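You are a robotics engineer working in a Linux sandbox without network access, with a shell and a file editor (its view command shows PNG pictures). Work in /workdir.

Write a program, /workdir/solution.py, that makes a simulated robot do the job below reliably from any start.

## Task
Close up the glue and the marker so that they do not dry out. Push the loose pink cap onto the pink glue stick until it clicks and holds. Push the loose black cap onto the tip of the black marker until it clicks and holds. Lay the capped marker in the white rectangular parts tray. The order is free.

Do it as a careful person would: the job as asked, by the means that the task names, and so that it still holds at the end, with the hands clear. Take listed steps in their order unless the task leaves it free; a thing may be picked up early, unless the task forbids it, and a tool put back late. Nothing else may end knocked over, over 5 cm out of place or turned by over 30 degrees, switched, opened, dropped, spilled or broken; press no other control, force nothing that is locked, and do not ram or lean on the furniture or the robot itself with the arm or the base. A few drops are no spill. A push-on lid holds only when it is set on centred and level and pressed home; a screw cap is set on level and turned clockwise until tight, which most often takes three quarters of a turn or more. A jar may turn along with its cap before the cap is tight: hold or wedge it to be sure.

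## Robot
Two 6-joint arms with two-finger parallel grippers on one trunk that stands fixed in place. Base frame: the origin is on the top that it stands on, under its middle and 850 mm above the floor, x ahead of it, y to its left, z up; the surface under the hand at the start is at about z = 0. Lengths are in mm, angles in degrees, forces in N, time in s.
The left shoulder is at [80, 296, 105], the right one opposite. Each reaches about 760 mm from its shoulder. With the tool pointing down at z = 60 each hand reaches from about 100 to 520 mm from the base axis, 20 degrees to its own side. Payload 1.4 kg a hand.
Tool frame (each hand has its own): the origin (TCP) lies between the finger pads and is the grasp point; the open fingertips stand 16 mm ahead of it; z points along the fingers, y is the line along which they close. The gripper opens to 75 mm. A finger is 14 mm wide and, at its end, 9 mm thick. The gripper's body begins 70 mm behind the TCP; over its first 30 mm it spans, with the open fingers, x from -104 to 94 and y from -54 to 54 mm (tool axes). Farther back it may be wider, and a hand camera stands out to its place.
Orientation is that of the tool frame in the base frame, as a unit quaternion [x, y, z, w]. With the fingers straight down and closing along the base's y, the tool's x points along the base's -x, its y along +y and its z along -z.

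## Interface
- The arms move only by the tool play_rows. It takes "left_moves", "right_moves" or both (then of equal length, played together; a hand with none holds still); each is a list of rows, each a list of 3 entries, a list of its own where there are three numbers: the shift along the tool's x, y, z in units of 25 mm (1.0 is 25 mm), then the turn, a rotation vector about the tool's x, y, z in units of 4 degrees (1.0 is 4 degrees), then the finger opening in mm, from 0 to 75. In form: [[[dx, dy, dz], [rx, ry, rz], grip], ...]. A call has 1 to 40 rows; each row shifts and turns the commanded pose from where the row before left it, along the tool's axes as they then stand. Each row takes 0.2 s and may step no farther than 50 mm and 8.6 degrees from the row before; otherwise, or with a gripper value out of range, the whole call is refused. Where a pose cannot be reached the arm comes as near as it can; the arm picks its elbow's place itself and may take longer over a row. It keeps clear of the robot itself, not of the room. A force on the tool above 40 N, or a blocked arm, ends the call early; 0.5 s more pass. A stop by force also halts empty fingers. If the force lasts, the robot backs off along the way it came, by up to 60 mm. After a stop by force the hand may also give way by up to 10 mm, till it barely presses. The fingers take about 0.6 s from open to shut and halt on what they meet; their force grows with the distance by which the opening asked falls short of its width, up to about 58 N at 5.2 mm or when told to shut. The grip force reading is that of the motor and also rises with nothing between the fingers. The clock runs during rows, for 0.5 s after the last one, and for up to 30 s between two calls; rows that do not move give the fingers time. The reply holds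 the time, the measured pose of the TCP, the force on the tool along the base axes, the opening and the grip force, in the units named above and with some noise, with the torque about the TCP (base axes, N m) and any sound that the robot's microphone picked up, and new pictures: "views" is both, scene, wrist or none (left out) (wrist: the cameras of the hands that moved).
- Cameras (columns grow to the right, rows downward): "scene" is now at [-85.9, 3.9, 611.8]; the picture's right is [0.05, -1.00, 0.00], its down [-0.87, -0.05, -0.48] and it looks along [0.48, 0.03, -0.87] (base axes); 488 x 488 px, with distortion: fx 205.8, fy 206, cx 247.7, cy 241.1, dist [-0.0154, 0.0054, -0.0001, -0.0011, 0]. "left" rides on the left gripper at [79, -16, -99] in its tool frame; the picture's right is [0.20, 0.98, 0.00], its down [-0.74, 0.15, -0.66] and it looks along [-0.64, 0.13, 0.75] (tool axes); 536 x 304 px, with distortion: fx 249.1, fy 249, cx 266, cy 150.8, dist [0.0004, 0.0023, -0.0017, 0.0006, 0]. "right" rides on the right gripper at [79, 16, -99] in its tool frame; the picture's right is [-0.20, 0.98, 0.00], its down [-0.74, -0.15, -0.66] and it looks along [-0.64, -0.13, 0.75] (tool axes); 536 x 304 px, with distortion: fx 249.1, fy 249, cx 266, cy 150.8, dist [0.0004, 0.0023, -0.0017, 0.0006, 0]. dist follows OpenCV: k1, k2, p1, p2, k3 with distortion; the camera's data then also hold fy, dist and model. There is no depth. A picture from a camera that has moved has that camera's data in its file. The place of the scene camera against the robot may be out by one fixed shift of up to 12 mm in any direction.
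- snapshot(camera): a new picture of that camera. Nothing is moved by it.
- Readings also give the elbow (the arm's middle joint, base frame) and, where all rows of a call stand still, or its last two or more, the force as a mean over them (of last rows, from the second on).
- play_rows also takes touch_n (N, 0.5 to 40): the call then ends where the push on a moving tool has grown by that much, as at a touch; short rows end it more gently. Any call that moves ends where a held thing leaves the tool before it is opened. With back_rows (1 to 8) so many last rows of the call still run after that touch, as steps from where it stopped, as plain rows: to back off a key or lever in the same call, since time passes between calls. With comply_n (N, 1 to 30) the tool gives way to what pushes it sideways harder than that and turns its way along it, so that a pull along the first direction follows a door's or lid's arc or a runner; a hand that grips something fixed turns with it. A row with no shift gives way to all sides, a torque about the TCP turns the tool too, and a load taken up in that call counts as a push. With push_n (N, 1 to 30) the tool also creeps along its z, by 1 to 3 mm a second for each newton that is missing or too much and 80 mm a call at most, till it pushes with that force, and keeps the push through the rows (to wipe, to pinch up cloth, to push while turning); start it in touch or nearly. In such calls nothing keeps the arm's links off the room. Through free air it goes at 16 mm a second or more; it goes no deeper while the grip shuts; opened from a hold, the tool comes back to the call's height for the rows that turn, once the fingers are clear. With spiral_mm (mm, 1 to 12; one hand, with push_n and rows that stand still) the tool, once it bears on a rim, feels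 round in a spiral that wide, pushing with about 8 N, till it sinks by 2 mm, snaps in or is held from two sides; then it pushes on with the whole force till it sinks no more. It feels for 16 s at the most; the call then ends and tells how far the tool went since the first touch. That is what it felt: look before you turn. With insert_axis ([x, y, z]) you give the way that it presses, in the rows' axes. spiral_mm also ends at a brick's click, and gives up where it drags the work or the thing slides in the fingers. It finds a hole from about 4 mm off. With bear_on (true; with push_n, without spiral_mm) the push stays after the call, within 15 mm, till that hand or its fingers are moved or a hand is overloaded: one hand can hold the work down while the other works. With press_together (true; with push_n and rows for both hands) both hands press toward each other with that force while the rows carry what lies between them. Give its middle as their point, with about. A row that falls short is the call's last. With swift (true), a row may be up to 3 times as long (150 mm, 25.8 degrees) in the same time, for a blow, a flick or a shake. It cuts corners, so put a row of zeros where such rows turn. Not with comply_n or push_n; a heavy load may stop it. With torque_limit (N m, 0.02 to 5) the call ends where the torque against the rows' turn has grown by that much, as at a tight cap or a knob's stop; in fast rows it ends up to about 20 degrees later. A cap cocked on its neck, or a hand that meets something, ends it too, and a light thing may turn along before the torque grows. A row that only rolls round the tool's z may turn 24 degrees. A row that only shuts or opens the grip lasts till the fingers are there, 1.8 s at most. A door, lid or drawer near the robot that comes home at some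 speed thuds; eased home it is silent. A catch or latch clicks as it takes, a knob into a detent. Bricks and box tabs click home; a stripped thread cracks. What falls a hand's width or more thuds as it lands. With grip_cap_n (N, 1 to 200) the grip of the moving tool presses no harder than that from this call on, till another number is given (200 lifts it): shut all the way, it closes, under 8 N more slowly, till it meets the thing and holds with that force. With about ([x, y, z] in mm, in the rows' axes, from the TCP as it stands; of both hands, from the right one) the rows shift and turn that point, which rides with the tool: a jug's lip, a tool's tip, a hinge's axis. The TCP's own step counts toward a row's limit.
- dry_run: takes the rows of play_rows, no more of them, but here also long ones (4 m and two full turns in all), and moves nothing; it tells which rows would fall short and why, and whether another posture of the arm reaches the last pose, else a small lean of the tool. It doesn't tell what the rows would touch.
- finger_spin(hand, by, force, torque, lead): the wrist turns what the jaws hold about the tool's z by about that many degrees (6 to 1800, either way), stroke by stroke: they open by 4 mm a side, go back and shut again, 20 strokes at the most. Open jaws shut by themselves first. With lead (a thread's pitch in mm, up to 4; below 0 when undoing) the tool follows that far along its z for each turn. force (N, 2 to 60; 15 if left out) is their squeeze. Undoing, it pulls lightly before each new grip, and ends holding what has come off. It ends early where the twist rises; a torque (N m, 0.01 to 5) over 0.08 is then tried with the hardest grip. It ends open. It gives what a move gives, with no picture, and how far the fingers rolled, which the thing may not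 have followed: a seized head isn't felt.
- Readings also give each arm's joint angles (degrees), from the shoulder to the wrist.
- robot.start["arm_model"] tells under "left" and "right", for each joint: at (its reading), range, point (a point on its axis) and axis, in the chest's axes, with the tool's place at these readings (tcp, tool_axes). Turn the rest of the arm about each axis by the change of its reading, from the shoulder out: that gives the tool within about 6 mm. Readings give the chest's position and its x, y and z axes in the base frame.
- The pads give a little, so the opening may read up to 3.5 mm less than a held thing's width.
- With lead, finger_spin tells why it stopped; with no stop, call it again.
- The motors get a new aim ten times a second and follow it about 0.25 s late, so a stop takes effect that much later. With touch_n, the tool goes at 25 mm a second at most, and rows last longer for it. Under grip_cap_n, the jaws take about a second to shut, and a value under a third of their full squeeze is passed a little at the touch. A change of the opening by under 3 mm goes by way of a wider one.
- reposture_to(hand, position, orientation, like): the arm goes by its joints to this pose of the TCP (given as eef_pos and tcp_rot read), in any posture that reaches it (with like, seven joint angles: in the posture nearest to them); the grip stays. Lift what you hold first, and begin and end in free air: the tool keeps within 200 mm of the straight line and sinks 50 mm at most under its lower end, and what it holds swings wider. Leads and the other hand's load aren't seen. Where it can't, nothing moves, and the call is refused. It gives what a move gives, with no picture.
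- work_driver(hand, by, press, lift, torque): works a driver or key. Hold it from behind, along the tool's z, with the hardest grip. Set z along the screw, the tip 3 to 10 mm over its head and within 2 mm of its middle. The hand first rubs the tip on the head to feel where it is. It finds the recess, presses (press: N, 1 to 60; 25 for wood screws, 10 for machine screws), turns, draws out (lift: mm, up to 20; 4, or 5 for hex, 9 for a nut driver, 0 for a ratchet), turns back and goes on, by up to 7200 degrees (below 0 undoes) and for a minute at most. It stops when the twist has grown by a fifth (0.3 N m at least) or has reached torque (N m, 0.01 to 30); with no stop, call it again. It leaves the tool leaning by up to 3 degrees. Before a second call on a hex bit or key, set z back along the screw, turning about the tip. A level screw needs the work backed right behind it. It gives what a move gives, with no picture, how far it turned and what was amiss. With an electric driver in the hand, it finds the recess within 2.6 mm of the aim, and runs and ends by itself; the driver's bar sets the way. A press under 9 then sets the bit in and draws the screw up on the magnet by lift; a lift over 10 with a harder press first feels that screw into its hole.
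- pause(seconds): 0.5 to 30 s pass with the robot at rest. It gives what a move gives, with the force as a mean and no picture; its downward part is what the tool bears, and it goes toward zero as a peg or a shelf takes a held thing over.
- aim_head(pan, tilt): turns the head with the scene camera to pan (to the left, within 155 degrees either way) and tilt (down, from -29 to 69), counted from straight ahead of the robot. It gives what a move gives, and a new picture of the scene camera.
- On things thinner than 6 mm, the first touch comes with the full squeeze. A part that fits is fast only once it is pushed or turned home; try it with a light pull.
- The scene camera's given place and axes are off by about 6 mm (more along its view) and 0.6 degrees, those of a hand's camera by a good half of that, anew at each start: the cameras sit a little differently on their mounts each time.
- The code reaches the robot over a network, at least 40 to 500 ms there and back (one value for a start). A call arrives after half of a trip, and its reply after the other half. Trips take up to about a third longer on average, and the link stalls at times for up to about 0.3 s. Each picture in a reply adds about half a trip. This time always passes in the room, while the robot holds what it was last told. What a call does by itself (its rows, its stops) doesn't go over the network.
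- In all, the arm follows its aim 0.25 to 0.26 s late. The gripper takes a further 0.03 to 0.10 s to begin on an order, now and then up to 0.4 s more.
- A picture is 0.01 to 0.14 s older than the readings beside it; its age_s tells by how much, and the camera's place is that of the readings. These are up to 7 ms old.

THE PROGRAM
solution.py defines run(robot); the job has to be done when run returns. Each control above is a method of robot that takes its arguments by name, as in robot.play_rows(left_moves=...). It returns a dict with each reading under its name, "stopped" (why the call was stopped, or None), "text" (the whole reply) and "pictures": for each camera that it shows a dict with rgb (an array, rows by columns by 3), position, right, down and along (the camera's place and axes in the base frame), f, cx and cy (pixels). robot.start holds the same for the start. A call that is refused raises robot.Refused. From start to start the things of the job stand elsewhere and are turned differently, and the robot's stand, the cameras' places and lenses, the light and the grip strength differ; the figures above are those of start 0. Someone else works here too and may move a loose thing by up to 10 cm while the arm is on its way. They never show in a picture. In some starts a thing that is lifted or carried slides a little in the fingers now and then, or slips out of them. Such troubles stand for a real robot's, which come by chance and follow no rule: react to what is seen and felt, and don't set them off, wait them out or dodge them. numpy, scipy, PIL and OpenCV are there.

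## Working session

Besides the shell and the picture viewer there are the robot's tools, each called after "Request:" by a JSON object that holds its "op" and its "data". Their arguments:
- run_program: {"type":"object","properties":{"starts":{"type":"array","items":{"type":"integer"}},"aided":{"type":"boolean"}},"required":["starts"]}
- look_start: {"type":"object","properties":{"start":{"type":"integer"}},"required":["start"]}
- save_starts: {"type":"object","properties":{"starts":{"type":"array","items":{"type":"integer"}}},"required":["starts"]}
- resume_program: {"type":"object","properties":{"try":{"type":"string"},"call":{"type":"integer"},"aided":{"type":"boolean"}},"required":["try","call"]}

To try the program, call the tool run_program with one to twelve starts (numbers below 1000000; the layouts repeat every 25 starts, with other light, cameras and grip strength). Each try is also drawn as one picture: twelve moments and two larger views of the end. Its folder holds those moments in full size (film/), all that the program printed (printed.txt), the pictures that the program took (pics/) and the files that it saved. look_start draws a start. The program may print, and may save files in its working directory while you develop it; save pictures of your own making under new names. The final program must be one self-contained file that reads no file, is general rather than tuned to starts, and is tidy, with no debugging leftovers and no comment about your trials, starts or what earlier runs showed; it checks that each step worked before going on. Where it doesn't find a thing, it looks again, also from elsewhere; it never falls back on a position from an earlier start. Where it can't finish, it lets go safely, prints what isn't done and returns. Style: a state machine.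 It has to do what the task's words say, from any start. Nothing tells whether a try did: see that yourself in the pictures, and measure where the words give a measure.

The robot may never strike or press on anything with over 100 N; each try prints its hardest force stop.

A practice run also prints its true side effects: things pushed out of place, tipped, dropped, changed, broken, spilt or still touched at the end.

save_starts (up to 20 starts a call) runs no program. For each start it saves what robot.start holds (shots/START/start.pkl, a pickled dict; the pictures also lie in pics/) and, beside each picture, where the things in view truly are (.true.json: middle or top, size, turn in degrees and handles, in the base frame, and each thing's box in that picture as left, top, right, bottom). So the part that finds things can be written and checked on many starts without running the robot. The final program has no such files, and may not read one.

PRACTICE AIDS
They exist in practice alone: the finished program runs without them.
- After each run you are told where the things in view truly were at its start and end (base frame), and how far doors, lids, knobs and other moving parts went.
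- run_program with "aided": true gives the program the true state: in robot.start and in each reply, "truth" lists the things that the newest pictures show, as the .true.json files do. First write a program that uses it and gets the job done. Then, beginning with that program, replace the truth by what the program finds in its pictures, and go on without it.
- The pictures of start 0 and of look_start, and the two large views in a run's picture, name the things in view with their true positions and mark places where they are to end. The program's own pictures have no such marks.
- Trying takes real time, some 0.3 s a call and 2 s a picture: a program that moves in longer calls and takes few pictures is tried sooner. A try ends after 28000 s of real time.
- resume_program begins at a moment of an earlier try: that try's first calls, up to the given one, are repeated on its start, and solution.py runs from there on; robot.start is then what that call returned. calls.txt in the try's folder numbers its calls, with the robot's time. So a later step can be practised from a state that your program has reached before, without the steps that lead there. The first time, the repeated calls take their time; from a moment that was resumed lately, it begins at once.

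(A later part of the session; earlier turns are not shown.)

```bash
cd /workdir; cat src/30_vision.py src/35_fit.py src/40_find.py
```

```text
# ---------------------------------------------------------------- cameras

# Edges of a finger as (x, distance out from its pad, z) in the tool frame.
FINGER = np.array([[5.42, 0.56, 16.85], [5.42, 2.96, 16.85], [5.97, 7.57, -11.17],
                   [6.66, 22.0, -47.2], [-7.66, 0.56, 18.46], [-59.2, 0.56, -55.0],
                   [7.0, 0.56, -65.0], [7.0, 25.0, -65.0], [-59.2, 12.0, -65.0],
                   [-7.66, 2.96, 18.46]])
FINGER_EDGES = ((0, 1, 0.5, 0.5, 1), (1, 2, 0.15, 0.9, 10), (2, 3, 0.08, 0.85, 14),
                (4, 0, 0.3, 0.7, 2), (5, 4, 0.45, 0.93, 14))

# For each look, the values of its layer of a picture that are surely not, and well may be, on it.
INSIDE = {PLAIN: (0.22, 0.42), DARK: (0.75, 0.5), PINK: (0.16, -0.05), LIGHT: (-0.35, -0.6)}


def finger_corners(opening, side):
    corners = FINGER.copy()
    corners[:, 1] = side * (opening / 2 + corners[:, 1])
    return corners


class View:
    """A picture with its lens. A hand's camera stands at tool @ mount."""

    def __init__(self, picture, hand=None, tool=None, mount=None, opening=None):
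        self.rgb = np.asarray(picture["rgb"], np.float32)
        self.size = np.array(self.rgb.shape[1::-1])
        self.focus = np.array([picture["f"], picture.get("fy", picture["f"])], float)
        self.centre = np.array([picture["cx"], picture["cy"]], float)
        self.dist = np.array(picture.get("dist", np.zeros(5)), float)
        u, _, vt = np.linalg.svd(np.column_stack([picture[k] for k in ("right", "down", "along")]))
        self.pose = frame(u @ vt, picture["position"])
        self.hand, self.tool, self.opening = hand, tool, opening
        if hand:
            self.mount = inverse(tool) @ self.pose if mount is None else mount
            self.pose = tool @ self.mount
        self.table = self._table_colour()
        self.even = self.rgb / self.table
        grey = self.even.mean(2)
        self.layers = {PLAIN: grey, DARK: grey, LIGHT: -grey,
                       PINK: self.even[..., 1] - 0.7 * self.even[..., 0]}

    def _table_colour(self):
        """The commonest light, nearly grey colour."""
        pixels = self.rgb[::4, ::4].reshape(-1, 3)
        pixels = pixels[np.ptp(pixels, axis=1) < 0.3 * pixels.max(1)]
        level = pixels.mean(1)
        return np.median(pixels[level > 0.7 * np.percentile(level, 90)], axis=0) + 1.0

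    def project(self, points, pose=None):
        pose = self.pose if pose is None else pose
        seen = (np.asarray(points, float) - pose[:3, 3]) @ pose[:3, :3]
        x, y = np.moveaxis(seen[..., :2] / np.maximum(seen[..., 2:], 5.0), -1, 0).clip(-3, 3)
        k1, k2, p1, p2, k3 = self.dist
        r2 = x * x + y * y
        swell = 1 + r2 * (k1 + r2 * (k2 + r2 * k3))
        bent = np.stack([x * swell + 2 * p1 * x * y + p2 * (r2 + 2 * x * x),
                         y * swell + p1 * (r2 + 2 * y * y) + 2 * p2 * x * y], -1)
        return bent * self.focus + self.centre

    def inside(self, pixels, margin=3):
        return ((pixels > margin) & (pixels < self.size - 1 - margin)).all(-1)

    def normals(self, points, tangents, outward, pose=None):
        """Pixels of edge points, and the edge's outward normals in the picture."""
        pixels = self.project(points, pose)
        along = unit(self.project(points + 0.1 * tangents, pose) - pixels)
        normal = np.column_stack([along[:, 1], -along[:, 0]])
        out = self.project(points + 0.1 * outward, pose) - pixels
        return pixels, normal * np.where((normal * out).sum(1) < 0, -1, 1)[:, None]

    def covered(self, points, radius):
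        """Mask of the pixels that balls round the points cover."""
        mask = np.zeros(self.rgb.shape[:2], np.uint8)
        for (u, v), depth in zip(self.project(points), carry(inverse(self.pose), points)[:, 2]):
            if depth > 20:
                cv2.circle(mask, (int(u), int(v)), int(self.focus[0] * radius / depth + 1), 1, -1)
        return mask > 0


def sample(image, pixels):
    """Bilinear values of an image at an array of pixels."""
    flat = np.asarray(pixels, np.float32).reshape(-1, 2)
    padded = np.resize(flat, (len(flat) // 1024 + 1, 1024, 2))
    values = cv2.remap(image, padded, None, cv2.INTER_LINEAR, borderMode=cv2.BORDER_REPLICATE)
    return values.reshape((-1,) + image.shape[2:])[:len(flat)].reshape(
        pixels.shape[:-1] + image.shape[2:])


def find_edges(view, pixels, normals, looks, reach):
    """Offsets along the normals to the best edge within reach, and its contrast."""
    steps = np.arange(-reach - 3, reach + 3.01, 0.25)
    sideways = np.column_stack([normals[:, 1], -normals[:, 0]])
    line = pixels[:, None] + normals[:, None] * steps[:, None]
    profile = np.zeros(line.shape[:2])
    for look in np.unique(looks):
        for slide in (-1.0, 0.0, 1.0):
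            which = looks == look
            profile[which] += sample(view.layers[look],
                                     line[which] + slide * sideways[which, None]) / 3
    rise, steps = profile[:, 8:] - profile[:, :-8], steps[4:-4]
    strength = np.where((looks == PLAIN)[:, None], np.abs(rise), rise)
    peaks = np.zeros(strength.shape, bool)
    peaks[:, 1:-1] = (strength[:, 1:-1] >= strength[:, 2:]) & (strength[:, 1:-1] > strength[:, :-2])
    merit = np.sqrt(np.clip(strength, 0, 0.4)) * np.exp(-0.5 * (steps / reach) ** 2)
    best = np.argmax(merit * (peaks & (np.abs(steps) <= reach)), axis=1)
    rows = np.arange(len(best))
    contrast = strength[rows, best] * (best > 0)
    rise = rise * np.sign(rise[rows, best])[:, None]
    weight = np.clip(rise - 0.7 * contrast[:, None], 0, None)
    weight *= np.abs(steps - steps[best][:, None]) <= 1.5
    return (weight * steps).sum(1) / (weight.sum(1) + 1e-9), contrast


def match_outline(view, pixels, normals, looks, reach, swing=0.0, zoom=0.0):
    """The outline shifted (px), turned (degrees) and zoomed to where the picture bears it out.

    Also returns about how many of its points lie on an edge there, with their colour inside.
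    """
    pad, maps = 2 * reach + 3, {}
    for look in np.unique(looks):
        layer = view.layers[look]
        smooth = np.subtract(*(cv2.GaussianBlur(layer, (0, 0), blur) for blur in (1.2, 4)))
        images = [cv2.Sobel(smooth, cv2.CV_32F, dx, 1 - dx) / 8 for dx in (1, 0)]
        wrong, right = INSIDE[look]
        images.append(((layer - wrong) / (right - wrong)).clip(0, 1))
        maps[look] = [np.pad(image, pad) for image in images]
    middle = pixels.mean(0)
    span = np.linalg.norm(pixels - middle, axis=1).max()
    shifts = np.arange(-reach, reach + 1)
    nearness = 1 - 0.1 * (shifts[:, None] ** 2 + shifts ** 2) / reach ** 2

    def spread(limit, step):
        count = int(limit / step + 0.5)
        return np.arange(-count, count + 1) * step

    def window(image, pixel):
        u, v = np.round(pixel).astype(int) + pad - reach
        return image[v:v + len(shifts), u:u + len(shifts)]

    best = (pixels, 0.0)
    for angle, growth in itertools.product(spread(swing, np.degrees(2.5 / span)),
                                           spread(zoom, max(0.025, 2.5 / span))):
        rot = turn(Z * angle)[:2, :2]
        moved = (pixels - middle) @ rot.T * (1 + growth) + middle
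        near = view.inside(moved, -reach)
        score = np.zeros((len(shifts),) * 2, np.float32)
        for pixel, normal, look in zip(moved[near], normals[near] @ rot.T, looks[near]):
            (nx, ny), (gx, gy) = normal.tolist(), (window(m, pixel) for m in maps[look][:2])
            step = gx * nx + gy * ny
            clean = ((np.abs(step) if look == PLAIN else step) - np.abs(gx * ny - gy * nx)).clip(0)
            score += (clean / (clean + (0.012 if look in (PLAIN, LIGHT) else 0.025))
                      * window(maps[look][2], pixel - 1.5 * normal))
        score *= nearness
        row, column = np.unravel_index(score.argmax(), score.shape)
        if score.max() > best[1]:
            best = (moved + [shifts[column], shifts[row]], score.max())
    return best


def refine(misfit, x, sigma, weights, tolerance, expected=0.0):
    """Robust Gauss-Newton steps on misfit(x), with x drawn to what is expected by its sigma."""
    for _ in range(3):
        residual = misfit(x)
        slope = np.array([misfit(x + 1e-3 * e) - residual for e in np.eye(len(x))]).T / 1e-3
        w = weights / (1 + (residual / tolerance) ** 2)
        x = x - np.linalg.solve(slope.T @ (slope * w[:, None]) + np.diag(sigma ** -2.0),
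                                slope.T @ (w * residual) + (x - expected) / sigma ** 2)
    return x


def calibrate_mount(views):
    """Where a hand's camera sits on its tool, from the outline of its own fingers.

    Returns the mount and the share of the outline that was found.
    """
    outlines = []
    for view in views:
        parts = []
        for side in (1, -1):
            corners = finger_corners(view.opening, side)
            for a, b, first, last, count in FINGER_EDGES:
                if a >= 4 and side * view.mount[1, 3] > 0 and view.opening < 45:
                    continue
                edge = corners[b] - corners[a]
                out = Z if a == 0 else side * Y * (1 if a < 4 else -1)
                parts.append((corners[a] + np.linspace(first, last, count)[:, None] * edge,
                              np.tile(unit(edge), (count, 1)), np.tile(out, (count, 1))))
        outlines.append([np.concatenate(column) for column in zip(*parts)])

    def mount(x):
        return frame(turn(x[3:]) @ views[0].mount[:3, :3], views[0].mount[:3, 3] + x[:3])

    x, sigma = np.zeros(6), np.array([3.0, 3.0, 3.0, 0.3, 0.3, 0.3])
    for reach in (None, 6, 3, 2, 2):
        found = []
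        for view, (points, tangents, outward) in zip(views, outlines):
            pixels, normals = view.normals(points, tangents, outward, mount(x))
            looks = np.full(len(points), DARK)
            if reach is None:
                edges, good = match_outline(view, pixels, normals, looks, 22)[0], looks > 0
            else:
                shift, contrast = find_edges(view, pixels, normals, looks, reach)
                edges, good = pixels + normals * shift[:, None], contrast > 0.12
            found.append((view, points, edges, normals, good))

        def misfit(x):
            return np.concatenate([((view.project(points, mount(x)) - edges) * normals).sum(1)
                                   for view, points, edges, normals, _ in found])

        good = np.concatenate([f[4] for f in found])
        x = refine(misfit, x, sigma, good * (0.2 if reach is None else 10.0), (reach or 20) / 4)
    return mount(x), np.mean(good & (np.abs(misfit(x)) < 0.7))


# ---------------------------------------------------------------- fitting things to pictures

ARM_DOUBT = np.array([10.0, 10.0, 7.0, 2.5, 2.5, 2.5])
ON_TABLE = np.array([5.0, 5.0, 0.3, 0.3, 0.3, 10.0])
IN_HAND = np.array([3.0, 0.6, 3.0, 1.0, 6.0, 1.0])


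def erred(tool, error):
    """The true pose of a tool that is off its reading by a shift and a turn."""
    return frame(turn(error[3:]) @ tool[:3, :3], tool[:3, 3] + error[:3])


class Thing:
    """A shape with its pose: in the tool frame of the hand that holds it, or in the base frame."""

    def __init__(self, shape, pose, hand=None):
        self.shape, self.pose, self.hand = shape, pose, hand

    @property
    def axis(self):
        return self.pose[..., :3, 2]

    @property
    def upright(self):
        return np.all(np.abs(self.axis[..., 2]) > 0.7)

    def point(self, height):
        return self.pose[..., :3, 3] + height * self.axis

    @property
    def middle(self):
        return self.point(self.shape.length / 2)

    def matches(self, other):
        return (self.shape is other.shape and self.upright == other.upright
                and norm(self.middle - other.middle) < 25)

    def surface(self):
        return carry(self.pose, self.shape.surface())

    def distance(self, points):
        return self.shape.distance(carry(inverse(self.pose), points))

    def flipped(self):
        return Thing(self.shape, axis_frame(-self.axis, self.point(self.shape.length)), self.hand)

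    def corrected(self, x):
        pivot = np.zeros(3) if self.hand else self.middle
        return Thing(self.shape, shifted(swung(self.pose, turn(x[3:]), pivot), x[:3]), self.hand)


def lying(shape, middle, yaw, incline=0.0):
    axis = about(Z, yaw) @ about(-Y, incline) @ X
    return Thing(shape, axis_frame(axis, middle - shape.length / 2 * axis, Z))


class Fit:
    """Poses of things and of the hands that see them, fitted together to the edges in the views.

    doubt is how far (mm) the things may lie from where they are expected, and errors how far
    each hand was last found from its reading. Afterwards tools are the true tool poses, things
    the corrected things, placed the same in the base frame, and support[hand, i] the share of
    thing i's visible outline that this hand's view bears out.
    """

    def __init__(self, views, things, doubt, errors, others=()):
        self.views, self.given, self.others = views, things, others
        self.sigma = np.concatenate([ARM_DOUBT] * len(views)
                                    + [IN_HAND if t.hand else ON_TABLE for t in things])
        x = np.concatenate([errors[view.hand] for view in views] + [np.zeros(6)] * len(things))
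        pairs = list(itertools.product(range(len(views)), range(len(things))))
        pairs.sort(key=lambda pair: (things[pair[1]].hand != views[pair[0]].hand,
                                     -things[pair[1]].shape.length))
        self.found, start = {}, x
        for rough, (v, t) in itertools.product((doubt, 12, 5) if doubt > 12 else (doubt,), pairs):
            own = things[t].hand == views[v].hand
            self._gather(x, v, t, doubt=min(rough, 10) if own else rough)
            for tolerance in (rough + 3, 3):
                x = refine(self._misfit, x, self.sigma, 0.1 * self._weights(), tolerance, start)
        for near in (4, 2.5, 1.5, 1.5):
            for v, t in pairs:
                self._gather(x, v, t, near=near)
            x = refine(self._misfit, x, self.sigma, 3.0 * self._weights(), near / 3)
        self.errors = {view.hand: x[6 * v:6 * v + 6] for v, view in enumerate(views)}
        self.tools, self.things, self.placed = self._unpack(x)
        self.support, self.count, self.poor = {}, {}, set()
        for (v, t), (points, edges, normals, weights) in self.found.items():
            pixels = views[v].project(carry(self.placed[t].pose, points), self._eye(self.tools, v))
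            good = (np.abs(((pixels - edges) * normals).sum(1)) < 1.1) & (weights > 0.2)
            self.support[views[v].hand, t] = good.sum() / max(len(good), 1)
            self.count[views[v].hand, t] = int(good.sum())
            if len(good) > 20 and good.mean() < (0.85 if things[t].shape is TRAY and doubt > 10 else 0.66):
                self.poor.add((views[v].hand, t))

    def sees(self, hand, i):
        return self.support[hand, i] > 0.52 and self.count[hand, i] >= 12

    def merit(self):
        return sum(self.count[pair] * support for pair, support in self.support.items())

    def hollowness(self, height):
        """How much lighter than its middle a cap's face at a height is all round; None if unseen."""
        view, cap, eye = self.views[0], self.placed[0], self._eye(self.tools, 0)
        rays = heading(np.arange(0, 360, 10.0))

        def ring(radius, slide=0.0):
            return carry(cap.pose, radius * rays + (height + slide) * Z)

        edge = ring(cap.shape.radius + 1)
        if not view.inside(view.project(edge, eye)).all() or self._hidden(self.tools, self.placed, 0, 0, edge).any():
            return None
        tone = view.even[..., 0] - (cap.shape is GLUE_CAP) * view.even[..., 1]
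        return max(np.percentile(sample(tone, view.project(ring(cap.shape.radius - 1.3, slide), eye)), 15)
                   / max(np.median(sample(tone, view.project(ring(cap.shape.radius / 3, slide), eye))), 0.01)
                   for slide in np.arange(-4, 4.1, 0.5))

    def _hidden(self, tools, placed, v, t, points):
        """Which points of thing t the fingers or other things hide in view v."""
        eye, hidden = self._eye(tools, v)[:3, 3], np.zeros(len(points), bool)
        for other in placed[:t] + placed[t + 1:] + list(self.others):
            back = inverse(other.pose)
            hidden |= other.shape.hides(carry(back, eye), carry(back, points), -0.3)
        for holder in self.views:
            back = inverse(tools[holder.hand])
            hidden |= fingers_hide(holder.opening, carry(back, eye), carry(back, points))
        return hidden

    def _unpack(self, x):
        blocks = x.reshape(-1, 6)
        tools = {view.hand: erred(view.tool, block) for view, block in zip(self.views, blocks)}
        things = [t.corrected(b) for t, b in zip(self.given, blocks[len(self.views):])]
        placed = [Thing(t.shape, tools[t.hand] @ t.pose) if t.hand else t for t in things]
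        return tools, things, placed

    def _eye(self, tools, v):
        return tools[self.views[v].hand] @ self.views[v].mount

    def _gather(self, x, v, t, near=0.0, doubt=0.0):
        """Pair the visible outline of thing t with places in view v, as a whole or edge by edge."""
        tools, _, placed = self._unpack(x)
        view, eye, pose = self.views[v], self._eye(tools, v), placed[t].pose
        local_eye = carry(inverse(pose), eye[:3, 3])
        points, tangents, outward, looks = placed[t].shape.outline(local_eye)
        world = carry(pose, points)
        pixels, normals = view.normals(world, tangents @ pose[:3, :3].T,
                                       outward @ pose[:3, :3].T, eye)
        hidden = placed[t].shape.hides(local_eye, points, -0.2) | self._hidden(tools, placed, v, t, world)
        share = doubt / np.median(norm(world - eye[:3, 3]))
        reach = int(min(3 + share * view.focus[0], 80))
        keep = ~hidden & view.inside(pixels, 6 - reach)
        points, pixels, normals, looks = points[keep], pixels[keep], normals[keep], looks[keep]
        if len(points) < 4:
            self.found[v, t] = (points, pixels, normals, np.zeros(len(points)))
        elif doubt:
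            swing = 2 + doubt / (8 if placed[t].upright or placed[t].hand else 2)
            edges, score = match_outline(view, pixels, normals, looks, reach, swing,
                                         min(0.7 * share, 0.2))
            seen = view.inside(edges)
            self.found[v, t] = (points, edges, normals, 1.0 * seen * (score > 3 + seen.sum() / 8))
        else:
            shift, contrast = find_edges(view, pixels, normals, looks, near)
            floor = np.where(np.isin(looks, (PLAIN, LIGHT)), 0.05, 0.12)
            self.found[v, t] = (points, pixels + normals * shift[:, None], normals,
                                np.clip(contrast, 0, None) ** 2 / (contrast ** 2 + floor ** 2))

    def _weights(self):
        return np.concatenate([found[3] for found in self.found.values()])

    def _misfit(self, x):
        tools, _, placed = self._unpack(x)
        return np.concatenate([
            ((self.views[v].project(carry(placed[t].pose, points), self._eye(tools, v)) - edges)
             * normals).sum(1) for (v, t), (points, edges, normals, _) in self.found.items()])


def find_load(view, load):
    """Where a thing is that has slid in the fingers of the hand whose view this is."""
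    fits = [Fit([view], [load.corrected(np.r_[0, 0, 0, pivot * Y])], 10, {view.hand: np.zeros(6)})
            for pivot in range(-48, 49, 12)]
    return max(fits, key=Fit.merit).things[0]


def find_posture(view, shape, place):
    """How a thing stands or lies that is near a place on the table."""
    postures = [Thing(shape, offset(place))]
    postures += [lying(shape, place + shape.radius * Z, yaw) for yaw in range(0, 180, 30)]
    return max((Fit([view], [posture], 40, {view.hand: np.zeros(6)}) for posture in postures),
               key=Fit.merit).things[0]


def best_fit(views, things, doubt, errors, others):
    """A Fit or, where that is poor, the best of several from other starts."""
    fit = Fit(views, things, doubt, errors, others)
    things = list(things)
    for view, (i, thing) in itertools.product(views, enumerate(things)):
        if thing.hand == view.hand and (view.hand, i) in fit.poor:
            things[i] = find_load(view, thing)
    starts = [(0 * X, max(doubt, 20))]
    if len(views) == 1:
        starts += [(0 * X, 2 * doubt)] * (doubt > 20)
        starts += [(10 * way, max(doubt, 20)) for way in (X, -X, Y, -Y)]
    for nudge, doubt in starts:
        if fit.poor:
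            nudged = {hand: error + np.r_[nudge, 0, 0, 0] for hand, error in errors.items()}
            fit = max(fit, Fit(views, things, doubt, nudged, others), key=Fit.merit)
    return fit


def fingers_hide(opening, eye, points, grow=1.0):
    """Which of the points the fingers hide from eye; all in the tool frame."""
    share = np.linspace(0, 1, 60) ** 1.5
    x, y, z = np.moveaxis(points[:, None] + share[:, None] * (eye - points)[:, None], -1, 0)
    out = np.abs(y) - opening / 2
    finger = ((z < 18 + grow) & (z > -65) & (x < 7 + grow) & (x > -8 - grow + 0.7 * (z - 18))
              & (out > 0.5 - grow) & (out < np.interp(z, (-50, -11, 18), (25, 7.6, 3)) + grow))
    body = (z <= -58) & (z > -170) & (x < 10) & (x > -100) & (np.abs(y) < 56)
    return (finger | body).any(1)


# ---------------------------------------------------------------- finding things on the table

CELL = 3.0
GROUND = np.stack(np.meshgrid(np.arange(-60, 700, CELL), np.arange(-480, 540, CELL), [8.0],
                              indexing="ij"), -1)[:, :, 0]
COLOUR = {PLAIN: (1.0, 1.0, 1.0), DARK: (0.2, 0.2, 0.2), PINK: (1.22, 0.47, 0.6)}


def unlike(seen, expected):
    """From 0 to 1, how much two colours differ; both are relative to the table's."""
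    red, green, blue = np.moveaxis(seen - expected, -1, 0)
    return np.minimum(np.sqrt(((red + green + blue) / 1.2) ** 2 + ((red - green) / 0.7) ** 2
                              + ((blue - green) / 0.28) ** 2), 1.0)


class Sight:
    """A picture of the table, searched for things. hidden marks the pixels that show the robot."""

    def __init__(self, view, hidden):
        self.view, self.eye, self.hidden = view, view.pose[:3, 3], hidden.astype(np.float32)
        pixels = view.project(GROUND)
        self.open = self.shows(pixels)
        plan = sample(view.even, pixels)
        table = self.open & (plan.mean(2) > 0.6) & (np.ptp(plan, axis=2) < 0.2)
        weight = table[..., None].astype(np.float32)
        self.level = ((cv2.blur(plan * weight, (61, 61)) + 0.02)
                      / (cv2.blur(weight, (61, 61))[..., None] + 0.02))
        self.plan = plan / self.level

    def shows(self, pixels):
        return self.view.inside(pixels) & (sample(self.hidden, pixels) < 0.5)

    def find(self, shape):
        """Likely poses of a shape as (merit, thing), the best first; a merit of 1 is perfect."""
        if shape is TRAY:
            return self._find_tray()
        start, end, _, look = max((s for s in shape.sections if s[3] != PLAIN),
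                                  key=lambda s: (s[3] == PINK, s[1] - s[0]))
        key = (start + end) / 2
        found = []
        for cell in self._blobs(look):
            for upright in (True, False):
                height = key if upright else shape.radius
                ray = GROUND[cell] - self.eye
                place = self.eye + ray * (height - self.eye[2]) / ray[2]
                best = np.zeros(3)
                for shifts, yaws in (((-4, 0, 4), np.arange(0, 360, 8)), ((-4, -2, 0, 2, 4), (-3, 0, 3))):
                    trials = best + list(itertools.product(shifts, shifts, [0] if upright else yaws))
                    axes = np.tile(Z, (len(trials), 1)) if upright else heading(trials[:, 2])
                    feet = place + trials * (1, 1, 0) - key * axes
                    merit = self._merit(shape, feet, axes, self.level[cell])
                    i = merit.argmax()
                    best = trials[i]
                found.append((merit[i], Thing(shape, axis_frame(axes[i], feet[i]))))
        return sorted(found, key=lambda entry: -entry[0])

    def _blobs(self, look):
        """Cells at the middle of small dark or pink patches."""
        red, green, blue = np.moveaxis(self.plan, -1, 0)
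        if look == PINK:
            mark = np.minimum(red - green, 4 * (blue - green)).clip(0, 1)
        else:
            mark = (1 - self.plan.max(2)).clip(0, 1)
        near = cv2.GaussianBlur(mark, (0, 0), 1.8)
        far = cv2.GaussianBlur(mark, (0, 0), 7)
        peak = (near - far) * self.open * (far < 0.4)
        cells = np.argwhere((peak >= cv2.dilate(peak, np.ones((5, 5)))) & (peak > 0.1))
        return sorted(map(tuple, cells), key=lambda cell: far[cell] - peak[cell])[:30]

    def _merit(self, shape, feet, axes, level):
        """How well the colours on and round the shape fit, for each foot and axis."""
        ray = unit(self.eye - feet - shape.length / 2 * axes)
        front = unit(across(ray, axes))
        side = np.cross(axes, front)
        on, expected, leeway, weights, beside = [], [], [], [], []
        for start, end, radius, look in shape.sections:
            count = int((end - start) / 8) + 1
            for height in start + (np.arange(count) + 0.5) * (end - start) / count:
                centre = feet + height * axes
                beside += [centre + sign * (radius + 6) * side for sign in (1, -1)]
                for angle in np.radians((-45, 0, 45) if radius > 5 else (0,)):
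                    normal = front * np.cos(angle) + side * np.sin(angle)
                    shade = np.interp(normal[:, 2], (-1, 0, 1), (0.3, 0.68, 1.1))
                    on.append(centre + radius * normal)
                    expected.append(times(shade, np.array(COLOUR[look])))
                    leeway.append(1.4 if look == PINK else 1.0)
                    weights.append(count ** -0.5)
        onward, facing = unit(across(axes, ray)), np.abs(dot(axes, ray))
        for height, sign, section in ((0, -1, 0), (shape.length, 1, -1)):
            reach = sign * (6 + facing * shape.sections[section][2])
            beside += [feet + height * axes + times(reach, onward) + slide * side for slide in (-4, 4)]
        on, beside = (sample(self.view.even, self.view.project(p)) / level for p in (on, beside))
        expected, leeway, weights = np.array(expected), np.array(leeway)[:, None], np.array(weights)
        expected = times((on.sum(-1) / expected.sum(-1)).clip(1 / leeway, leeway), expected)
        gain = weights @ (unlike(on, 1.0) - unlike(on, expected)) / (weights @ unlike(expected, 1.0))
        return gain - (unlike(beside, 0.97) ** 2).mean(0)

    def _find_tray(self):
        """The tray shows as a thin dark rectangle round a light floor."""
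        grey = self.plan.mean(2)
        lines = cv2.morphologyEx(grey, cv2.MORPH_BLACKHAT, np.ones((5, 5))).clip(0, 0.12) / 0.12
        lines *= self.open
        floor = np.interp(grey, (0.8, 1.0), (0, 1)) * (np.ptp(self.plan, axis=2) < 0.2)
        cells = (np.indices((67, 67, 1)).transpose(1, 2, 3, 0)[:, :, 0] - (33, 33, 0)) * CELL
        rim, found = (Tray.OUTER + Tray.INNER) / 2, []
        for yaw in range(0, 180, 3):
            local = (cells @ about(Z, yaw))[..., :2]
            walls = [np.exp(-0.5 * ((sign * local[..., way] - rim[way]) / 2.5) ** 2)
                     * (np.abs(local[..., 1 - way]) < rim[1 - way])
                     for way in (0, 1) for sign in (1, -1)]
            inside = 1.0 * (np.abs(local) < rim - 8).all(-1)
            merit = np.mean([np.sqrt(cv2.filter2D(lines, -1, wall / wall.sum()).clip(0))
                             for wall in walls], axis=0) ** 1.5
            merit *= cv2.filter2D(floor, -1, inside / inside.sum())
            cell = np.unravel_index(merit.argmax(), merit.shape)
            found.append((merit[cell], Thing(TRAY, frame(about(Z, yaw), GROUND[cell] * (1, 1, 0)))))
        return sorted(found, key=lambda entry: -entry[0])
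```

```bash
cd /workdir; cat dev/drop.py dev/mkdrop.py dev/tr.py dev/sim.py; grep -v "^  fit\|^  lower\|^  creep" runs/026_start27/trace.txt | cut -c1-260 | head -150
```

```text
EV = {(388.5, 219.1, 130.8): 'b', (388.1, 219.5, 139.0): 'p', (388.7, 219.1, 131.8): 'c', (389.1, 219.4, 132.1): 't', (388.5, 219.3, 132.4): 'bp', (388.4, 219.3, 140.2): 'cm'}
DROPS = []
_jinit = Job.__init__
def _jnew(self, robot):
    _jinit(self, robot); DROPS.extend(EV.get(tuple(robot.start['left_eef_pos']), '')); print('events', DROPS)
Job.__init__ = _jnew
def _drop(S, hand, goal):
    S.travel(hand, between(S.rig.command[hand], goal, 0.7))
    print('forced drop', S.rig.tool(hand)[:3, 3].round())
    S.rig.set_grip(hand, 60); S.check_load(hand)
_meet = Skills.meet
def _dropping(self, closure, poses):
    for key, shape in (('b', MARKER_CAP), ('p', GLUE_CAP), ('m', MARKER)):
        if key in DROPS and shape in closure[:2]:
            DROPS.remove(key); hand = self.things[shape].hand; _drop(self, hand, poses[hand])
    return _meet(self, closure, poses)
Skills.meet = _dropping
_lay = Skills.lay_in_tray
def _laydrop(self, hand, pose):
    if 'c' in DROPS:
        DROPS.remove('c'); _drop(self, hand, pose @ LOOK)
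    return _lay(self, hand, pose)
Skills.lay_in_tray = _laydrop
_choose = Job.choose
def _topple(self):
    if 't' in DROPS:
        DROPS.remove('t'); S = self.skills; foot = self.things[GLUE].point(0); S.rig.grip['right'] = 20
        pose = frame(attitude(0, 10), foot + (-12, -60, 78)); S.travel('right', pose)
        S.rig.move('right', shifted(pose, 75 * Y), step=8); S.rig.move('right', shifted(pose, (0, 60, 70))); print('forced topple')
        return State.RECOVER
    return _choose(self)
Job.choose = _topple
LIMIT[0] = 1200
import pickle,sys
EV={}
for a in sys.argv[1:]:
    k,e=a.split(':'); EV[tuple(pickle.load(open(f'/workdir/shots/{k}/start.pkl','rb'))['left_eef_pos'])]=e
open('drop.py','w').write('''
EV = %r
DROPS = []
_jinit = Job.__init__
def _jnew(self, robot):
    _jinit(self, robot); DROPS.extend(EV.get(tuple(robot.start['left_eef_pos']), '')); print('events', DROPS)
Job.__init__ = _jnew
def _drop(S, hand, goal):
    S.travel(hand, between(S.rig.command[hand], goal, 0.7))
    print('forced drop', S.rig.tool(hand)[:3, 3].round())
    S.rig.set_grip(hand, 60); S.check_load(hand)
_meet = Skills.meet
def _dropping(self, closure, poses):
    for key, shape in (('b', MARKER_CAP), ('p', GLUE_CAP), ('m', MARKER)):
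        if key in DROPS and shape in closure[:2]:
            DROPS.remove(key); hand = self.things[shape].hand; _drop(self, hand, poses[hand])
    return _meet(self, closure, poses)
Skills.meet = _dropping
_lay = Skills.lay_in_tray
def _laydrop(self, hand, pose):
    if 'c' in DROPS:
        DROPS.remove('c'); _drop(self, hand, pose @ LOOK)
    return _lay(self, hand, pose)
Skills.lay_in_tray = _laydrop
_choose = Job.choose
def _topple(self):
    if 't' in DROPS:
        DROPS.remove('t'); S = self.skills; foot = self.things[GLUE].point(0); S.rig.grip['right'] = 20
        pose = frame(attitude(0, 10), foot + (-12, -60, 78)); S.travel('right', pose)
        S.rig.move('right', shifted(pose, 75 * Y), step=8); S.rig.move('right', shifted(pose, (0, 60, 70))); print('forced topple')
        return State.RECOVER
    return _choose(self)
Job.choose = _topple
LIMIT[0] = 1200
''' % EV)
# compact trace: python tr.py RUN START [from-fit to-fit] [v]
import sys,re,glob,ast
L=open(glob.glob(f'/workdir/runs/{sys.argv[1]}_start{sys.argv[2]}/trace.txt')[0]).read().splitlines()
verbose='v' in sys.argv; A=[x for x in sys.argv if x!='v']
a,b=(int(A[3]),int(A[4])) if len(A)>3 else (-1,9999)
n=-1;o='';last='';seen={}
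AB={'black cap':'bc','pink cap':'pc','glue stick':'gs','marker':'mk','capped marker':'CM','capped glue stick':'CG','tray':'tr'}
for l in L:
    l=l.strip()
    m=re.match(r'fit (\d+) \[(.*?)\] (\S+) (.*?) [lr]\[',l)
    if m:
        n=int(m[1]); l='#%s %s'%(m[1],re.sub(r'0\.(\d\d)',r'\1',m[4]))
        if not verbose: last='#%s'%m[1]; continue
    if l.startswith('found'):
        cam,rest=l[6:].split(' ',1); t=''
        for name,merit,mid,ax in ast.literal_eval(rest):
            old=seen.get(name); up=abs(ax[2])>.7
            if (old is None and name!='tray') or (old and (max(abs(x-y) for x,y in zip(old[0],mid))>20 or old[1]!=up)):
                t+=' %s%.2f(%d,%d%s)'%(AB[name],merit,mid[0],mid[1],'' if up else ' ax%.1f,%.1f'%tuple(ax[:2]))
            seen[name]=(mid,up)
        if a<=n<=b: o+=' <'+cam[0]+t+'>'
        continue
    if not a<=n<=b: continue
    if l.startswith(('creep','lower')):
        if verbose: o+=' '+l[0]+l[6:].replace(' ','/')
        continue
    if l.startswith(('before','mount')) or (not verbose and l.startswith(('mouth','press','pull','reach'))): continue
    if l.startswith(('press','pull')): l=re.sub(r'array|\s+|\[\[.*','',l)
    l=re.sub(r'\s+',' ',l).replace('mouth ','M').replace('array','').replace("'",'').replace(', ',',').replace('stopped in row','row').replace('None [heard: ','[')
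    for k in sorted(AB,key=len,reverse=True): l=l.replace('the '+k,AB[k]).replace(k,AB[k])
    l=re.sub(r'^[A-Z_]+: ','!! ',l)
    if l.isupper() and not l.startswith('M['):
        if last: o+=' '+last; last=''
        if l in('CHOOSE','SURVEY','HAND_OVER'): continue
        o+=(' ' if l in('RECOVER','SLIDE_ON','PRESS') else '\n')+l
    else: o+=' | '+l[:80]
print(o)
from tools import *
class FakeRobot:
    def __init__(s,start): s.start=start
NAMES={GLUE:'glue stick',GLUE_CAP:'glue cap',MARKER:'marker',MARKER_CAP:'marker cap',TRAY:'puzzle tray'}
def setpose(rig,h,T,op=None):
    rig.reply=dict(rig.reply); rig.reply[h+'_eef_pos']=T[:3,3]; rig.reply[h+'_tcp_rot']=Rotation.from_matrix(T[:3,:3]).as_quat(); rig.command[h]=T
    if op is not None: rig.reply[h+'_opening']=op
def world(k):
    s=pickle.load(open(f'/workdir/shots/{k}/start.pkl','rb')); rig=Rig(FakeRobot(s))
    for h in HANDS: rig.mounts[h]=mkview(s,h).mount
    T={x['name']:x for x in json.load(open(f'/workdir/shots/{k}/pics/000_scene.true.json'))['things']}
    m=np.array(T['marker']['centre']); things={MARKER:lying(MARKER,m,90.)}
    things[MARKER_CAP]=Thing(MARKER_CAP,offset((m+(30,62,0))*(1,1,0))); things[GLUE_CAP]=Thing(GLUE_CAP,offset((m+(-20,-269,0))*(1,1,0)))
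    things[GLUE]=Thing(GLUE,offset(np.array(T['glue stick']['centre'])*(1,1,0)))
    P=Planner(rig,things,Clutter()); v=View(s['pictures']['scene'])
    arms=[P.arm(h,rig.tool(h)) for h in HANDS]
    hid=np.any([v.covered(a,LINK+15)|v.covered(b,14) for a,b in arms],axis=0)|v.covered(STAND,18)
    S=Sight(v,hid); things[TRAY]=S.find(TRAY)[0][1]; P.clutter.update(S,things.values())
    return rig,things,P,S,T
events ['b']
PREPARE
mount left 0.89
mount right 0.94
SURVEY
  found scene [('tray', 1.01, [501.0, 198.0, 6.0], [0.0, 0.0, 1.0]), ('black cap', 0.98, [328.0, 197.0, 18.0], [0.0, 0.0, 1.0]), ('pink cap', 0.98, [281.0, -133.0, 18.0], [0.0, 0.0, 1.0]), ('marker', 0.81, [296.0, 133.0, 8.0], [-0.0, 1.0, 0.0]), ('glue stick',
CHOOSE
  plan [(0.85, 'marker', 'left'), (1.0, 'black cap', 'right')]
PICK
CHOOSE
  plan [(1.0, 'black cap', 'right')]
PICK
CHOOSE
MEET
  plan 0.68 [array([273., -50.,  92.]), array([177., -56., 146.])] [29, 102]
forced drop [208.  -3. 136.]
  ! 84.8 None ['heard: thud']
MEET: the black cap is not in the right hand
RECOVER
SURVEY
  found scene [('tray', 1.1, [501.0, 198.0, 6.0], [0.0, 0.0, 1.0]), ('pink cap', 1.07, [281.0, -133.0, 18.0], [0.0, 0.0, 1.0]), ('black cap', 0.98, [215.0, 175.0, 18.0], [0.0, 0.0, 1.0]), ('glue stick', 0.87, [297.0, 44.0, 44.0], [0.0, 0.0, 1.0])]
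CHOOSE
EXAMINE
  hollow 19 0.0 2.34
CHOOSE
  plan [(-7.49, 'black cap', 'right')]
  anyhow 0.82 black cap right
PICK
SET_DOWN
  plan 0.42 [254.   2.  25.]
RECOVER
SURVEY
  found scene [('tray', 1.1, [501.0, 198.0, 6.0], [0.0, 0.0, 1.0]), ('pink cap', 1.07, [281.0, -133.0, 18.0], [0.0, 0.0, 1.0]), ('black cap', 0.98, [294.0, -9.0, 18.0], [0.0, 0.0, 1.0]), ('glue stick', 0.86, [297.0, 43.0, 44.0], [0.0, 0.0, 1.0])]
CHOOSE
EXAMINE
  hollow 35 35 2.56
  hollow 37 0.0 1.06
CHOOSE
  plan [(0.2, 'black cap', 'right')]
  anyhow 0.11 black cap right
PICK
  ! 251.6 stopped in row 3 (right hand): the force on the tool passed its limit at 49 N (the readings are from after the stop); the commanded pose is now the measured one []
PICK: a move ended early (stopped in row 3 (right hand): the force on the tool passed its limit at 49 N (the readings are from after the stop); the commanded pose is now the measured one)
RECOVER
SURVEY
  found scene [('tray', 1.1, [501.0, 198.0, 6.0], [0.0, 0.0, 1.0]), ('pink cap', 1.08, [280.0, -133.0, 18.0], [0.0, 0.0, 1.0]), ('black cap', 1.01, [294.0, -9.0, 18.0], [0.0, 0.0, 1.0]), ('glue stick', 0.84, [294.0, 46.0, 44.0], [0.0, 0.0, 1.0])]
CHOOSE
EXAMINE
  hollow 49 35 2.64
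  hollow 51 0.0 1.13
CHOOSE
  plan [(0.2, 'black cap', 'right')]
  anyhow 0.08 black cap right
PICK
  ! 320.8 stopped in row 4 (right hand): the force on the tool passed its limit at 44 N (the readings are from after the stop); the commanded pose is now the measured one []
PICK: a move ended early (stopped in row 4 (right hand): the force on the tool passed its limit at 44 N (the readings are from after the stop); the commanded pose is now the measured one)
RECOVER
SURVEY
  found scene [('tray', 1.1, [498.0, 198.0, 6.0], [0.0, 0.0, 1.0]), ('pink cap', 1.07, [281.0, -133.0, 18.0], [0.0, 0.0, 1.0]), ('black cap', 1.01, [294.0, -9.0, 18.0], [0.0, 0.0, 1.0]), ('glue stick', 0.87, [306.0, 59.0, 44.0], [0.0, 0.0, 1.0])]
CHOOSE
EXAMINE
  hollow 63 35 2.52
  hollow 65 0.0 1.27
CHOOSE
  plan [(0.6, 'black cap', 'right')]
PICK
CHOOSE
SET_DOWN
  plan 0.74 [262.   2.  39.]
RECOVER
SURVEY
  found scene [('tray', 1.11, [498.0, 198.0, 6.0], [0.0, 0.0, 1.0]), ('pink cap', 1.06, [281.0, -133.0, 18.0], [0.0, 0.0, 1.0]), ('glue stick', 0.9, [306.0, 59.0, 44.0], [0.0, 0.0, 1.0]), ('black cap', 0.81, [315.0, -31.0, 8.0], [0.8, 0.6, 0.0])]
CHOOSE
EXAMINE
EXAMINE: the black cap is not where it was expected
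RECOVER
SURVEY
  found scene [('tray', 1.11, [498.0, 198.0, 6.0], [0.0, 0.0, 1.0]), ('pink cap', 1.07, [281.0, -133.0, 18.0], [0.0, 0.0, 1.0]), ('glue stick', 0.9, [306.0, 59.0, 44.0], [0.0, 0.0, 1.0]), ('black cap', 0.8, [313.0, -33.0, 8.0], [0.8, 0.6, 0.0])]
CHOOSE
EXAMINE
EXAMINE: the black cap is not where it was expected
RECOVER
SURVEY
  found scene [('tray', 1.11, [498.0, 198.0, 6.0], [0.0, 0.0, 1.0]), ('pink cap', 1.06, [281.0, -133.0, 18.0], [0.0, 0.0, 1.0]), ('glue stick', 0.9, [306.0, 59.0, 44.0], [0.0, 0.0, 1.0]), ('black cap', 0.8, [315.0, -31.0, 8.0], [0.8, 0.6, 0.0])]
CHOOSE
EXAMINE
  hollow 111 35 1.05
CHOOSE
  plan [(1.0, 'black cap', 'right')]
PICK
PICK: the black cap is not where it was expected
RECOVER
SURVEY
  found scene [('tray', 1.11, [501.0, 198.0, 6.0], [0.0, 0.0, 1.0]), ('pink cap', 1.06, [281.0, -133.0, 18.0], [0.0, 0.0, 1.0]), ('glue stick', 0.9, [306.0, 59.0, 44.0], [0.0, 0.0, 1.0]), ('black cap', 0.8, [315.0, -31.0, 8.0], [0.8, 0.6, 0.0])]
CHOOSE
EXAMINE
  hollow 128 0.0 3.0
CHOOSE
  plan [(-3.76, 'black cap', 'right')]
  anyhow 0.57 black cap right
PICK
SET_DOWN
  plan 0.3 [216. -80.  27.]
RECOVER
SURVEY
  found scene [('tray', 1.11, [498.0, 198.0, 6.0], [0.0, 0.0, 1.0]), ('pink cap', 1.05, [281.0, -133.0, 18.0], [0.0, 0.0, 1.0]), ('black cap', 0.93, [250.0, -95.0, 18.0], [0.0, 0.0, 1.0]), ('glue stick', 0.91, [306.0, 59.0, 44.0], [0.0, 0.0, 1.0])]
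CHOOSE
EXAMINE
  hollow 142 35 0
  hollow 144 0.0 1.32
CHOOSE
  plan [(0.64, 'black cap', 'right')]
PICK
CHOOSE
SET_DOWN
  plan 0.6 [242.  83.  24.]
RECOVER
SURVEY
  found scene [('tray', 1.1, [501.0, 198.0, 6.0], [0.0, 0.0, 1.0]), ('pink cap', 1.07, [281.0, -133.0, 18.0], [0.0, 0.0, 1.0]), ('black cap', 0.71, [278.0, 76.0, 18.0], [0.0, 0.0, 1.0])]
  found scene [('tray', 1.1, [501.0, 198.0, 6.0], [0.0, 0.0, 1.0]), ('pink cap', 1.07, [281.0, -133.0, 18.0], [0.0, 0.0, 1.0]), ('black cap', 0.81, [277.0, 76.0, 18.0], [0.0, 0.0, 1.0])]
  found scene [('tray', 1.1, [501.0, 198.0, 6.0], [0.0, 0.0, 1.0]), ('pink cap', 1.07, [280.0, -134.0, 18.0], [0.0, 0.0, 1.0]), ('black cap', 0.81, [277.0, 76.0, 18.0], [0.0, 0.0, 1.0])]
  found scene [('tray', 1.1, [501.0, 198.0, 6.0], [0.0, 0.0, 1.0]), ('pink cap', 1.08, [281.0, -133.0, 18.0], [0.0, 0.0, 1.0]), ('black cap', 0.81, [277.0, 76.0, 18.0], [0.0, 0.0, 1.0])]
  found left [('tray', 1.1, [501.0, 198.0, 6.0], [0.0, 0.0, 1.0]), ('pink cap', 1.08, [281.0, -133.0, 18.0], [0.0, 0.0, 1.0]), ('black cap', 0.81, [277.0, 76.0, 18.0], [0.0, 0.0, 1.0])]
  found right [('tray', 1.1, [501.0, 198.0, 6.0], [0.0, 0.0, 1.0]), ('pink cap', 1.08, [281.0, -133.0, 18.0], [0.0, 0.0, 1.0]), ('black cap', 0.81, [277.0, 76.0, 18.0], [0.0, 0.0, 1.0])]
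CHOOSE
EXAMINE
EXAMINE: the black cap is not where it was expected
RECOVER
SURVEY
  found scene [('tray', 1.11, [501.0, 198.0, 6.0], [0.0, 0.0, 1.0]), ('pink cap', 1.07, [281.0, -133.0, 18.0], [0.0, 0.0, 1.0]), ('black cap', 0.7, [278.0, 76.0, 18.0], [0.0, 0.0, 1.0])]
  found scene [('tray', 1.11, [501.0, 198.0, 6.0], [0.0, 0.0, 1.0]), ('pink cap', 1.07, [281.0, -133.0, 18.0], [0.0, 0.0, 1.0]), ('black cap', 0.8, [278.0, 76.0, 18.0], [0.0, 0.0, 1.0])]
  found scene [('tray', 1.11, [501.0, 198.0, 6.0], [0.0, 0.0, 1.0]), ('pink cap', 1.07, [280.0, -133.0, 18.0], [0.0, 0.0, 1.0]), ('black cap', 0.8, [278.0, 76.0, 18.0], [0.0, 0.0, 1.0])]
  found scene [('tray', 1.11, [501.0, 198.0, 6.0], [0.0, 0.0, 1.0]), ('pink cap', 1.08, [281.0, -133.0, 18.0], [0.0, 0.0, 1.0]), ('black cap', 0.8, [278.0, 76.0, 18.0], [0.0, 0.0, 1.0])]
  found left [('tray', 1.11, [501.0, 198.0, 6.0], [0.0, 0.0, 1.0]), ('pink cap', 1.08, [281.0, -133.0, 18.0], [0.0, 0.0, 1.0]), ('black cap', 0.8, [278.0, 76.0, 18.0], [0.0, 0.0, 1.0])]
  found right [('tray', 1.11, [501.0, 198.0, 6.0], [0.0, 0.0, 1.0]), ('pink cap', 1.08, [281.0, -133.0, 18.0], [0.0, 0.0, 1.0]), ('black cap', 0.8, [278.0, 76.0, 18.0], [0.0, 0.0, 1.0])]
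CHOOSE
EXAMINE
  hollow 175 0.0 1.13
CHOOSE
  plan [(0.69, 'black cap', 'right')]
PICK
CHOOSE
SET_DOWN
  plan 0.78 [268.  44.  36.]
RECOVER
SURVEY
  found scene [('tray', 1.1, [501.0, 198.0, 6.0], [0.0, 0.0, 1.0]), ('pink cap', 1.07, [281.0, -133.0, 18.0], [0.0, 0.0, 1.0]), ('black cap', 0.59, [288.0, 30.0, 18.0], [0.0, 0.0, 1.0])]
  found scene [('tray', 1.11, [501.0, 198.0, 6.0], [0.0, 0.0, 1.0]), ('pink cap', 1.08, [281.0, -133.0, 18.0], [0.0, 0.0, 1.0]), ('glue stick', 0.71, [309.0, 59.0, 44.0], [0.0, 0.0, 1.0]), ('black cap', 0.69, [288.0, 32.0, 18.0], [0.0, 0.0, 1.0])]
CHOOSE
EXAMINE
```

```bash
cd /workdir; cat dev/lg.py dev/rf.py; ls runs/026_start27 | grep -v "^fit" ; ls runs/026_start27/film; cd dev; python lg.py 026_start27 right 235 256 | cut -c1-200
```

```text
# python lg.py RUN_startS hand t0 t1
from tools import *
L=pickle.load(open(glob.glob(f'/workdir/runs/{sys.argv[1]}')[0]+'/log.pkl','rb')); h=sys.argv[2]
for r,c,hs in L:
    if float(sys.argv[3])<=r['time_s']<=float(sys.argv[4]) and h in hs:
        T=tool_of(r,h); print(r['time_s'],T[:3,3].round(1),'cmd-',(c[h][:3,3]-T[:3,3]).round(1),'F',r[h+'_wrist_force'],'op',r[h+'_opening'],'z',T[:3,2].round(2),r.get('heard',''))
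# refit: python rf.py RUN n n n [d=doubt]  -> /tmp/a.png
from tools import *
run=glob.glob(f'/workdir/runs/{sys.argv[1]}*')[0]; k={}; ims=[]
for a in sys.argv[2:]:
    if a=="full": k["full"]=1; continue
    if a.startswith('d='): k['doubt']=float(a[2:]); continue
    d=loadfit(f'{run}/fit{int(a):03d}.pkl'); F=refit(d,**k)
    o=' '.join('%s%d:%.2f/%d'%(h[0],t,s,F.count[h,t]) for (h,t),s in F.support.items())+' '+' '.join('%s%s'%(h[0],e.round(1)) for h,e in F.errors.items())
    if len(F.views)==2: c,b=F.placed[:2]; o+=f' mouth {carry(inverse(b.pose),c.point(0)).round(1)} {angle_between(c.axis,b.axis):.1f}'
    print(a,o)
    for v in range(len(F.views)):
        im=drawfit(F,v,*((1,(536,304)) if k.get("full") else (2,(230,200)))); cv2.putText(im,f'{a} {F.views[v].hand}',(3,14),0,.5,(0,255,255)); ims.append(im)
while len(ims)%3 and len(ims)>3: ims.append(0*ims[0])
cv2.imwrite('/tmp/a.png',np.vstack([np.hstack(ims[i:i+3]) for i in range(0,len(ims),3)]))
calls.txt
film
film.png
log.pkl
pics
printed.txt
solution.py
trace.txt
00_0s.png
01_55s.png
02_137s.png
03_220s.png
04_331s.png
05_487s.png
06_667s.png
07_760s.png
08_856s.png
09_945s.png
10_1076s.png
11_1210s.png
236.9 [232.9 -22.  108.8] cmd- [1.2 0.9 1.1] F [1.7, 3.2, 0.4] op 74.9 z [ 0.13  0.07 -0.99] 
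239.0 [244.6  -7.4  44.8] cmd- [ 1.8  1.  -1.3] F [-0.1, 0.7, 1.4] op 74.9 z [ 0.14  0.09 -0.99] 
246.3 [235.7   6.7 130.6] cmd- [ 2.8  0.3 -0.8] F [-0.4, 0.4, 1.0] op 36.9 z [ 0.08 -0.   -1.  ] 
248.5 [280.2   7.9  61.8] cmd- [ 3.3  0.8 -2.3] F [-2.7, -2.9, 2.1] op 36.8 z [ 0.03  0.01 -1.  ] 
249.5 [282.3   7.6  61.7] cmd- [ 4.5  1.3 -2. ] F [-3.2, -3.4, 2.1] op 36.8 z [ 0.02  0.01 -1.  ] 
251.6 [274.8   9.   58.5] cmd- [0. 0. 0.] F [0.1, -4.6, 14.0] op 36.7 z [-0.03  0.07 -1.  ] 
253.6 [238.9   8.1 120. ] cmd- [-0.4 -1.1  9.8] F [-0.5, -1.0, -2.0] op 39.3 z [ 0.07 -0.03 -1.  ] 
```

View /workdir/runs/026_start27/film.png

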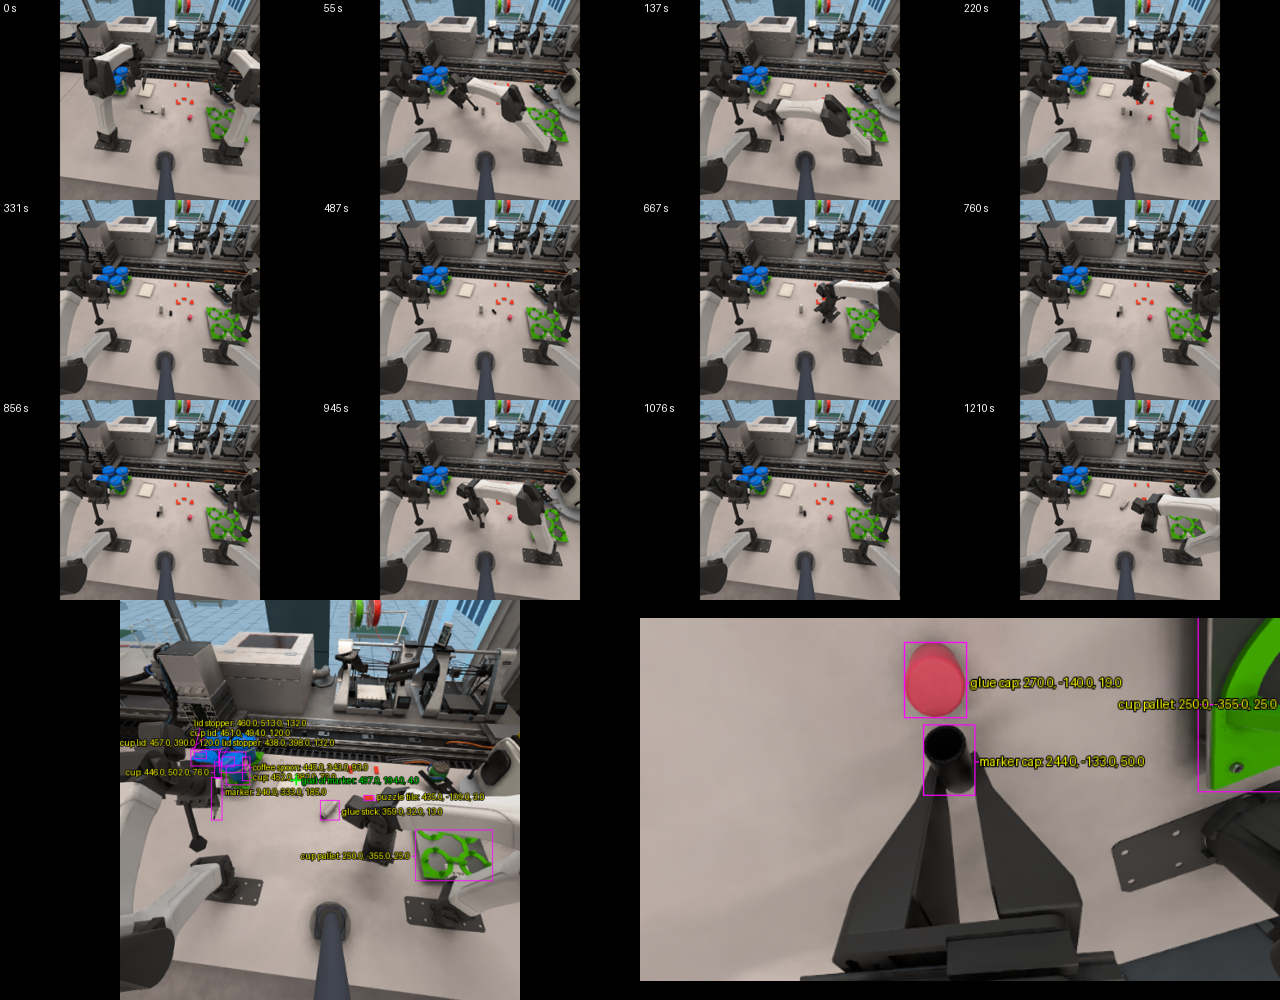

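```bash
cd /workdir/dev; python tr.py 026 27 28 42 v | cut -c1-600; python rf.py 026_start27 full 38 39 40
```

```text
 | #28 r0:92/55 | #29 r0:30/18 | #30 r0:30/18 | #31 r0:55/33 | #32 r0:90/54 | #33 r0:97/58 | #34 r0:98/59 | #35 r0:96/53 | hollow 35 35 2.56 | #36 r0:85/51 | #37 r0:95/57 | hollow 37 0.0 1.06 | plan [(0.2,bc,right)] | anyhow 0.11 bc right
PICK | #38 r0:98/59 | #39 r0:88/53 | ! 251.6 row 3 (right hand): the force on the tool passed its limit at 49 N (the  | !! a move ended early (row 3 (right hand): the force on the tool passed its limi RECOVER <s>
EXAMINE | #40 r0:23/14 | #41 r0:92/55 | #42 r0:92/55
38 r0:0.98/59 r[-3.7 -3.3 -4.5 -0.6 -2.3 -0.3]
39 r0:0.88/53 r[-1.3 -0.7 -3.  -0.2 -4.2  0. ]
40 r0:0.23/14 r[ 2.6 -2.3  1.6 -0.5 -0.  -0.2]
```

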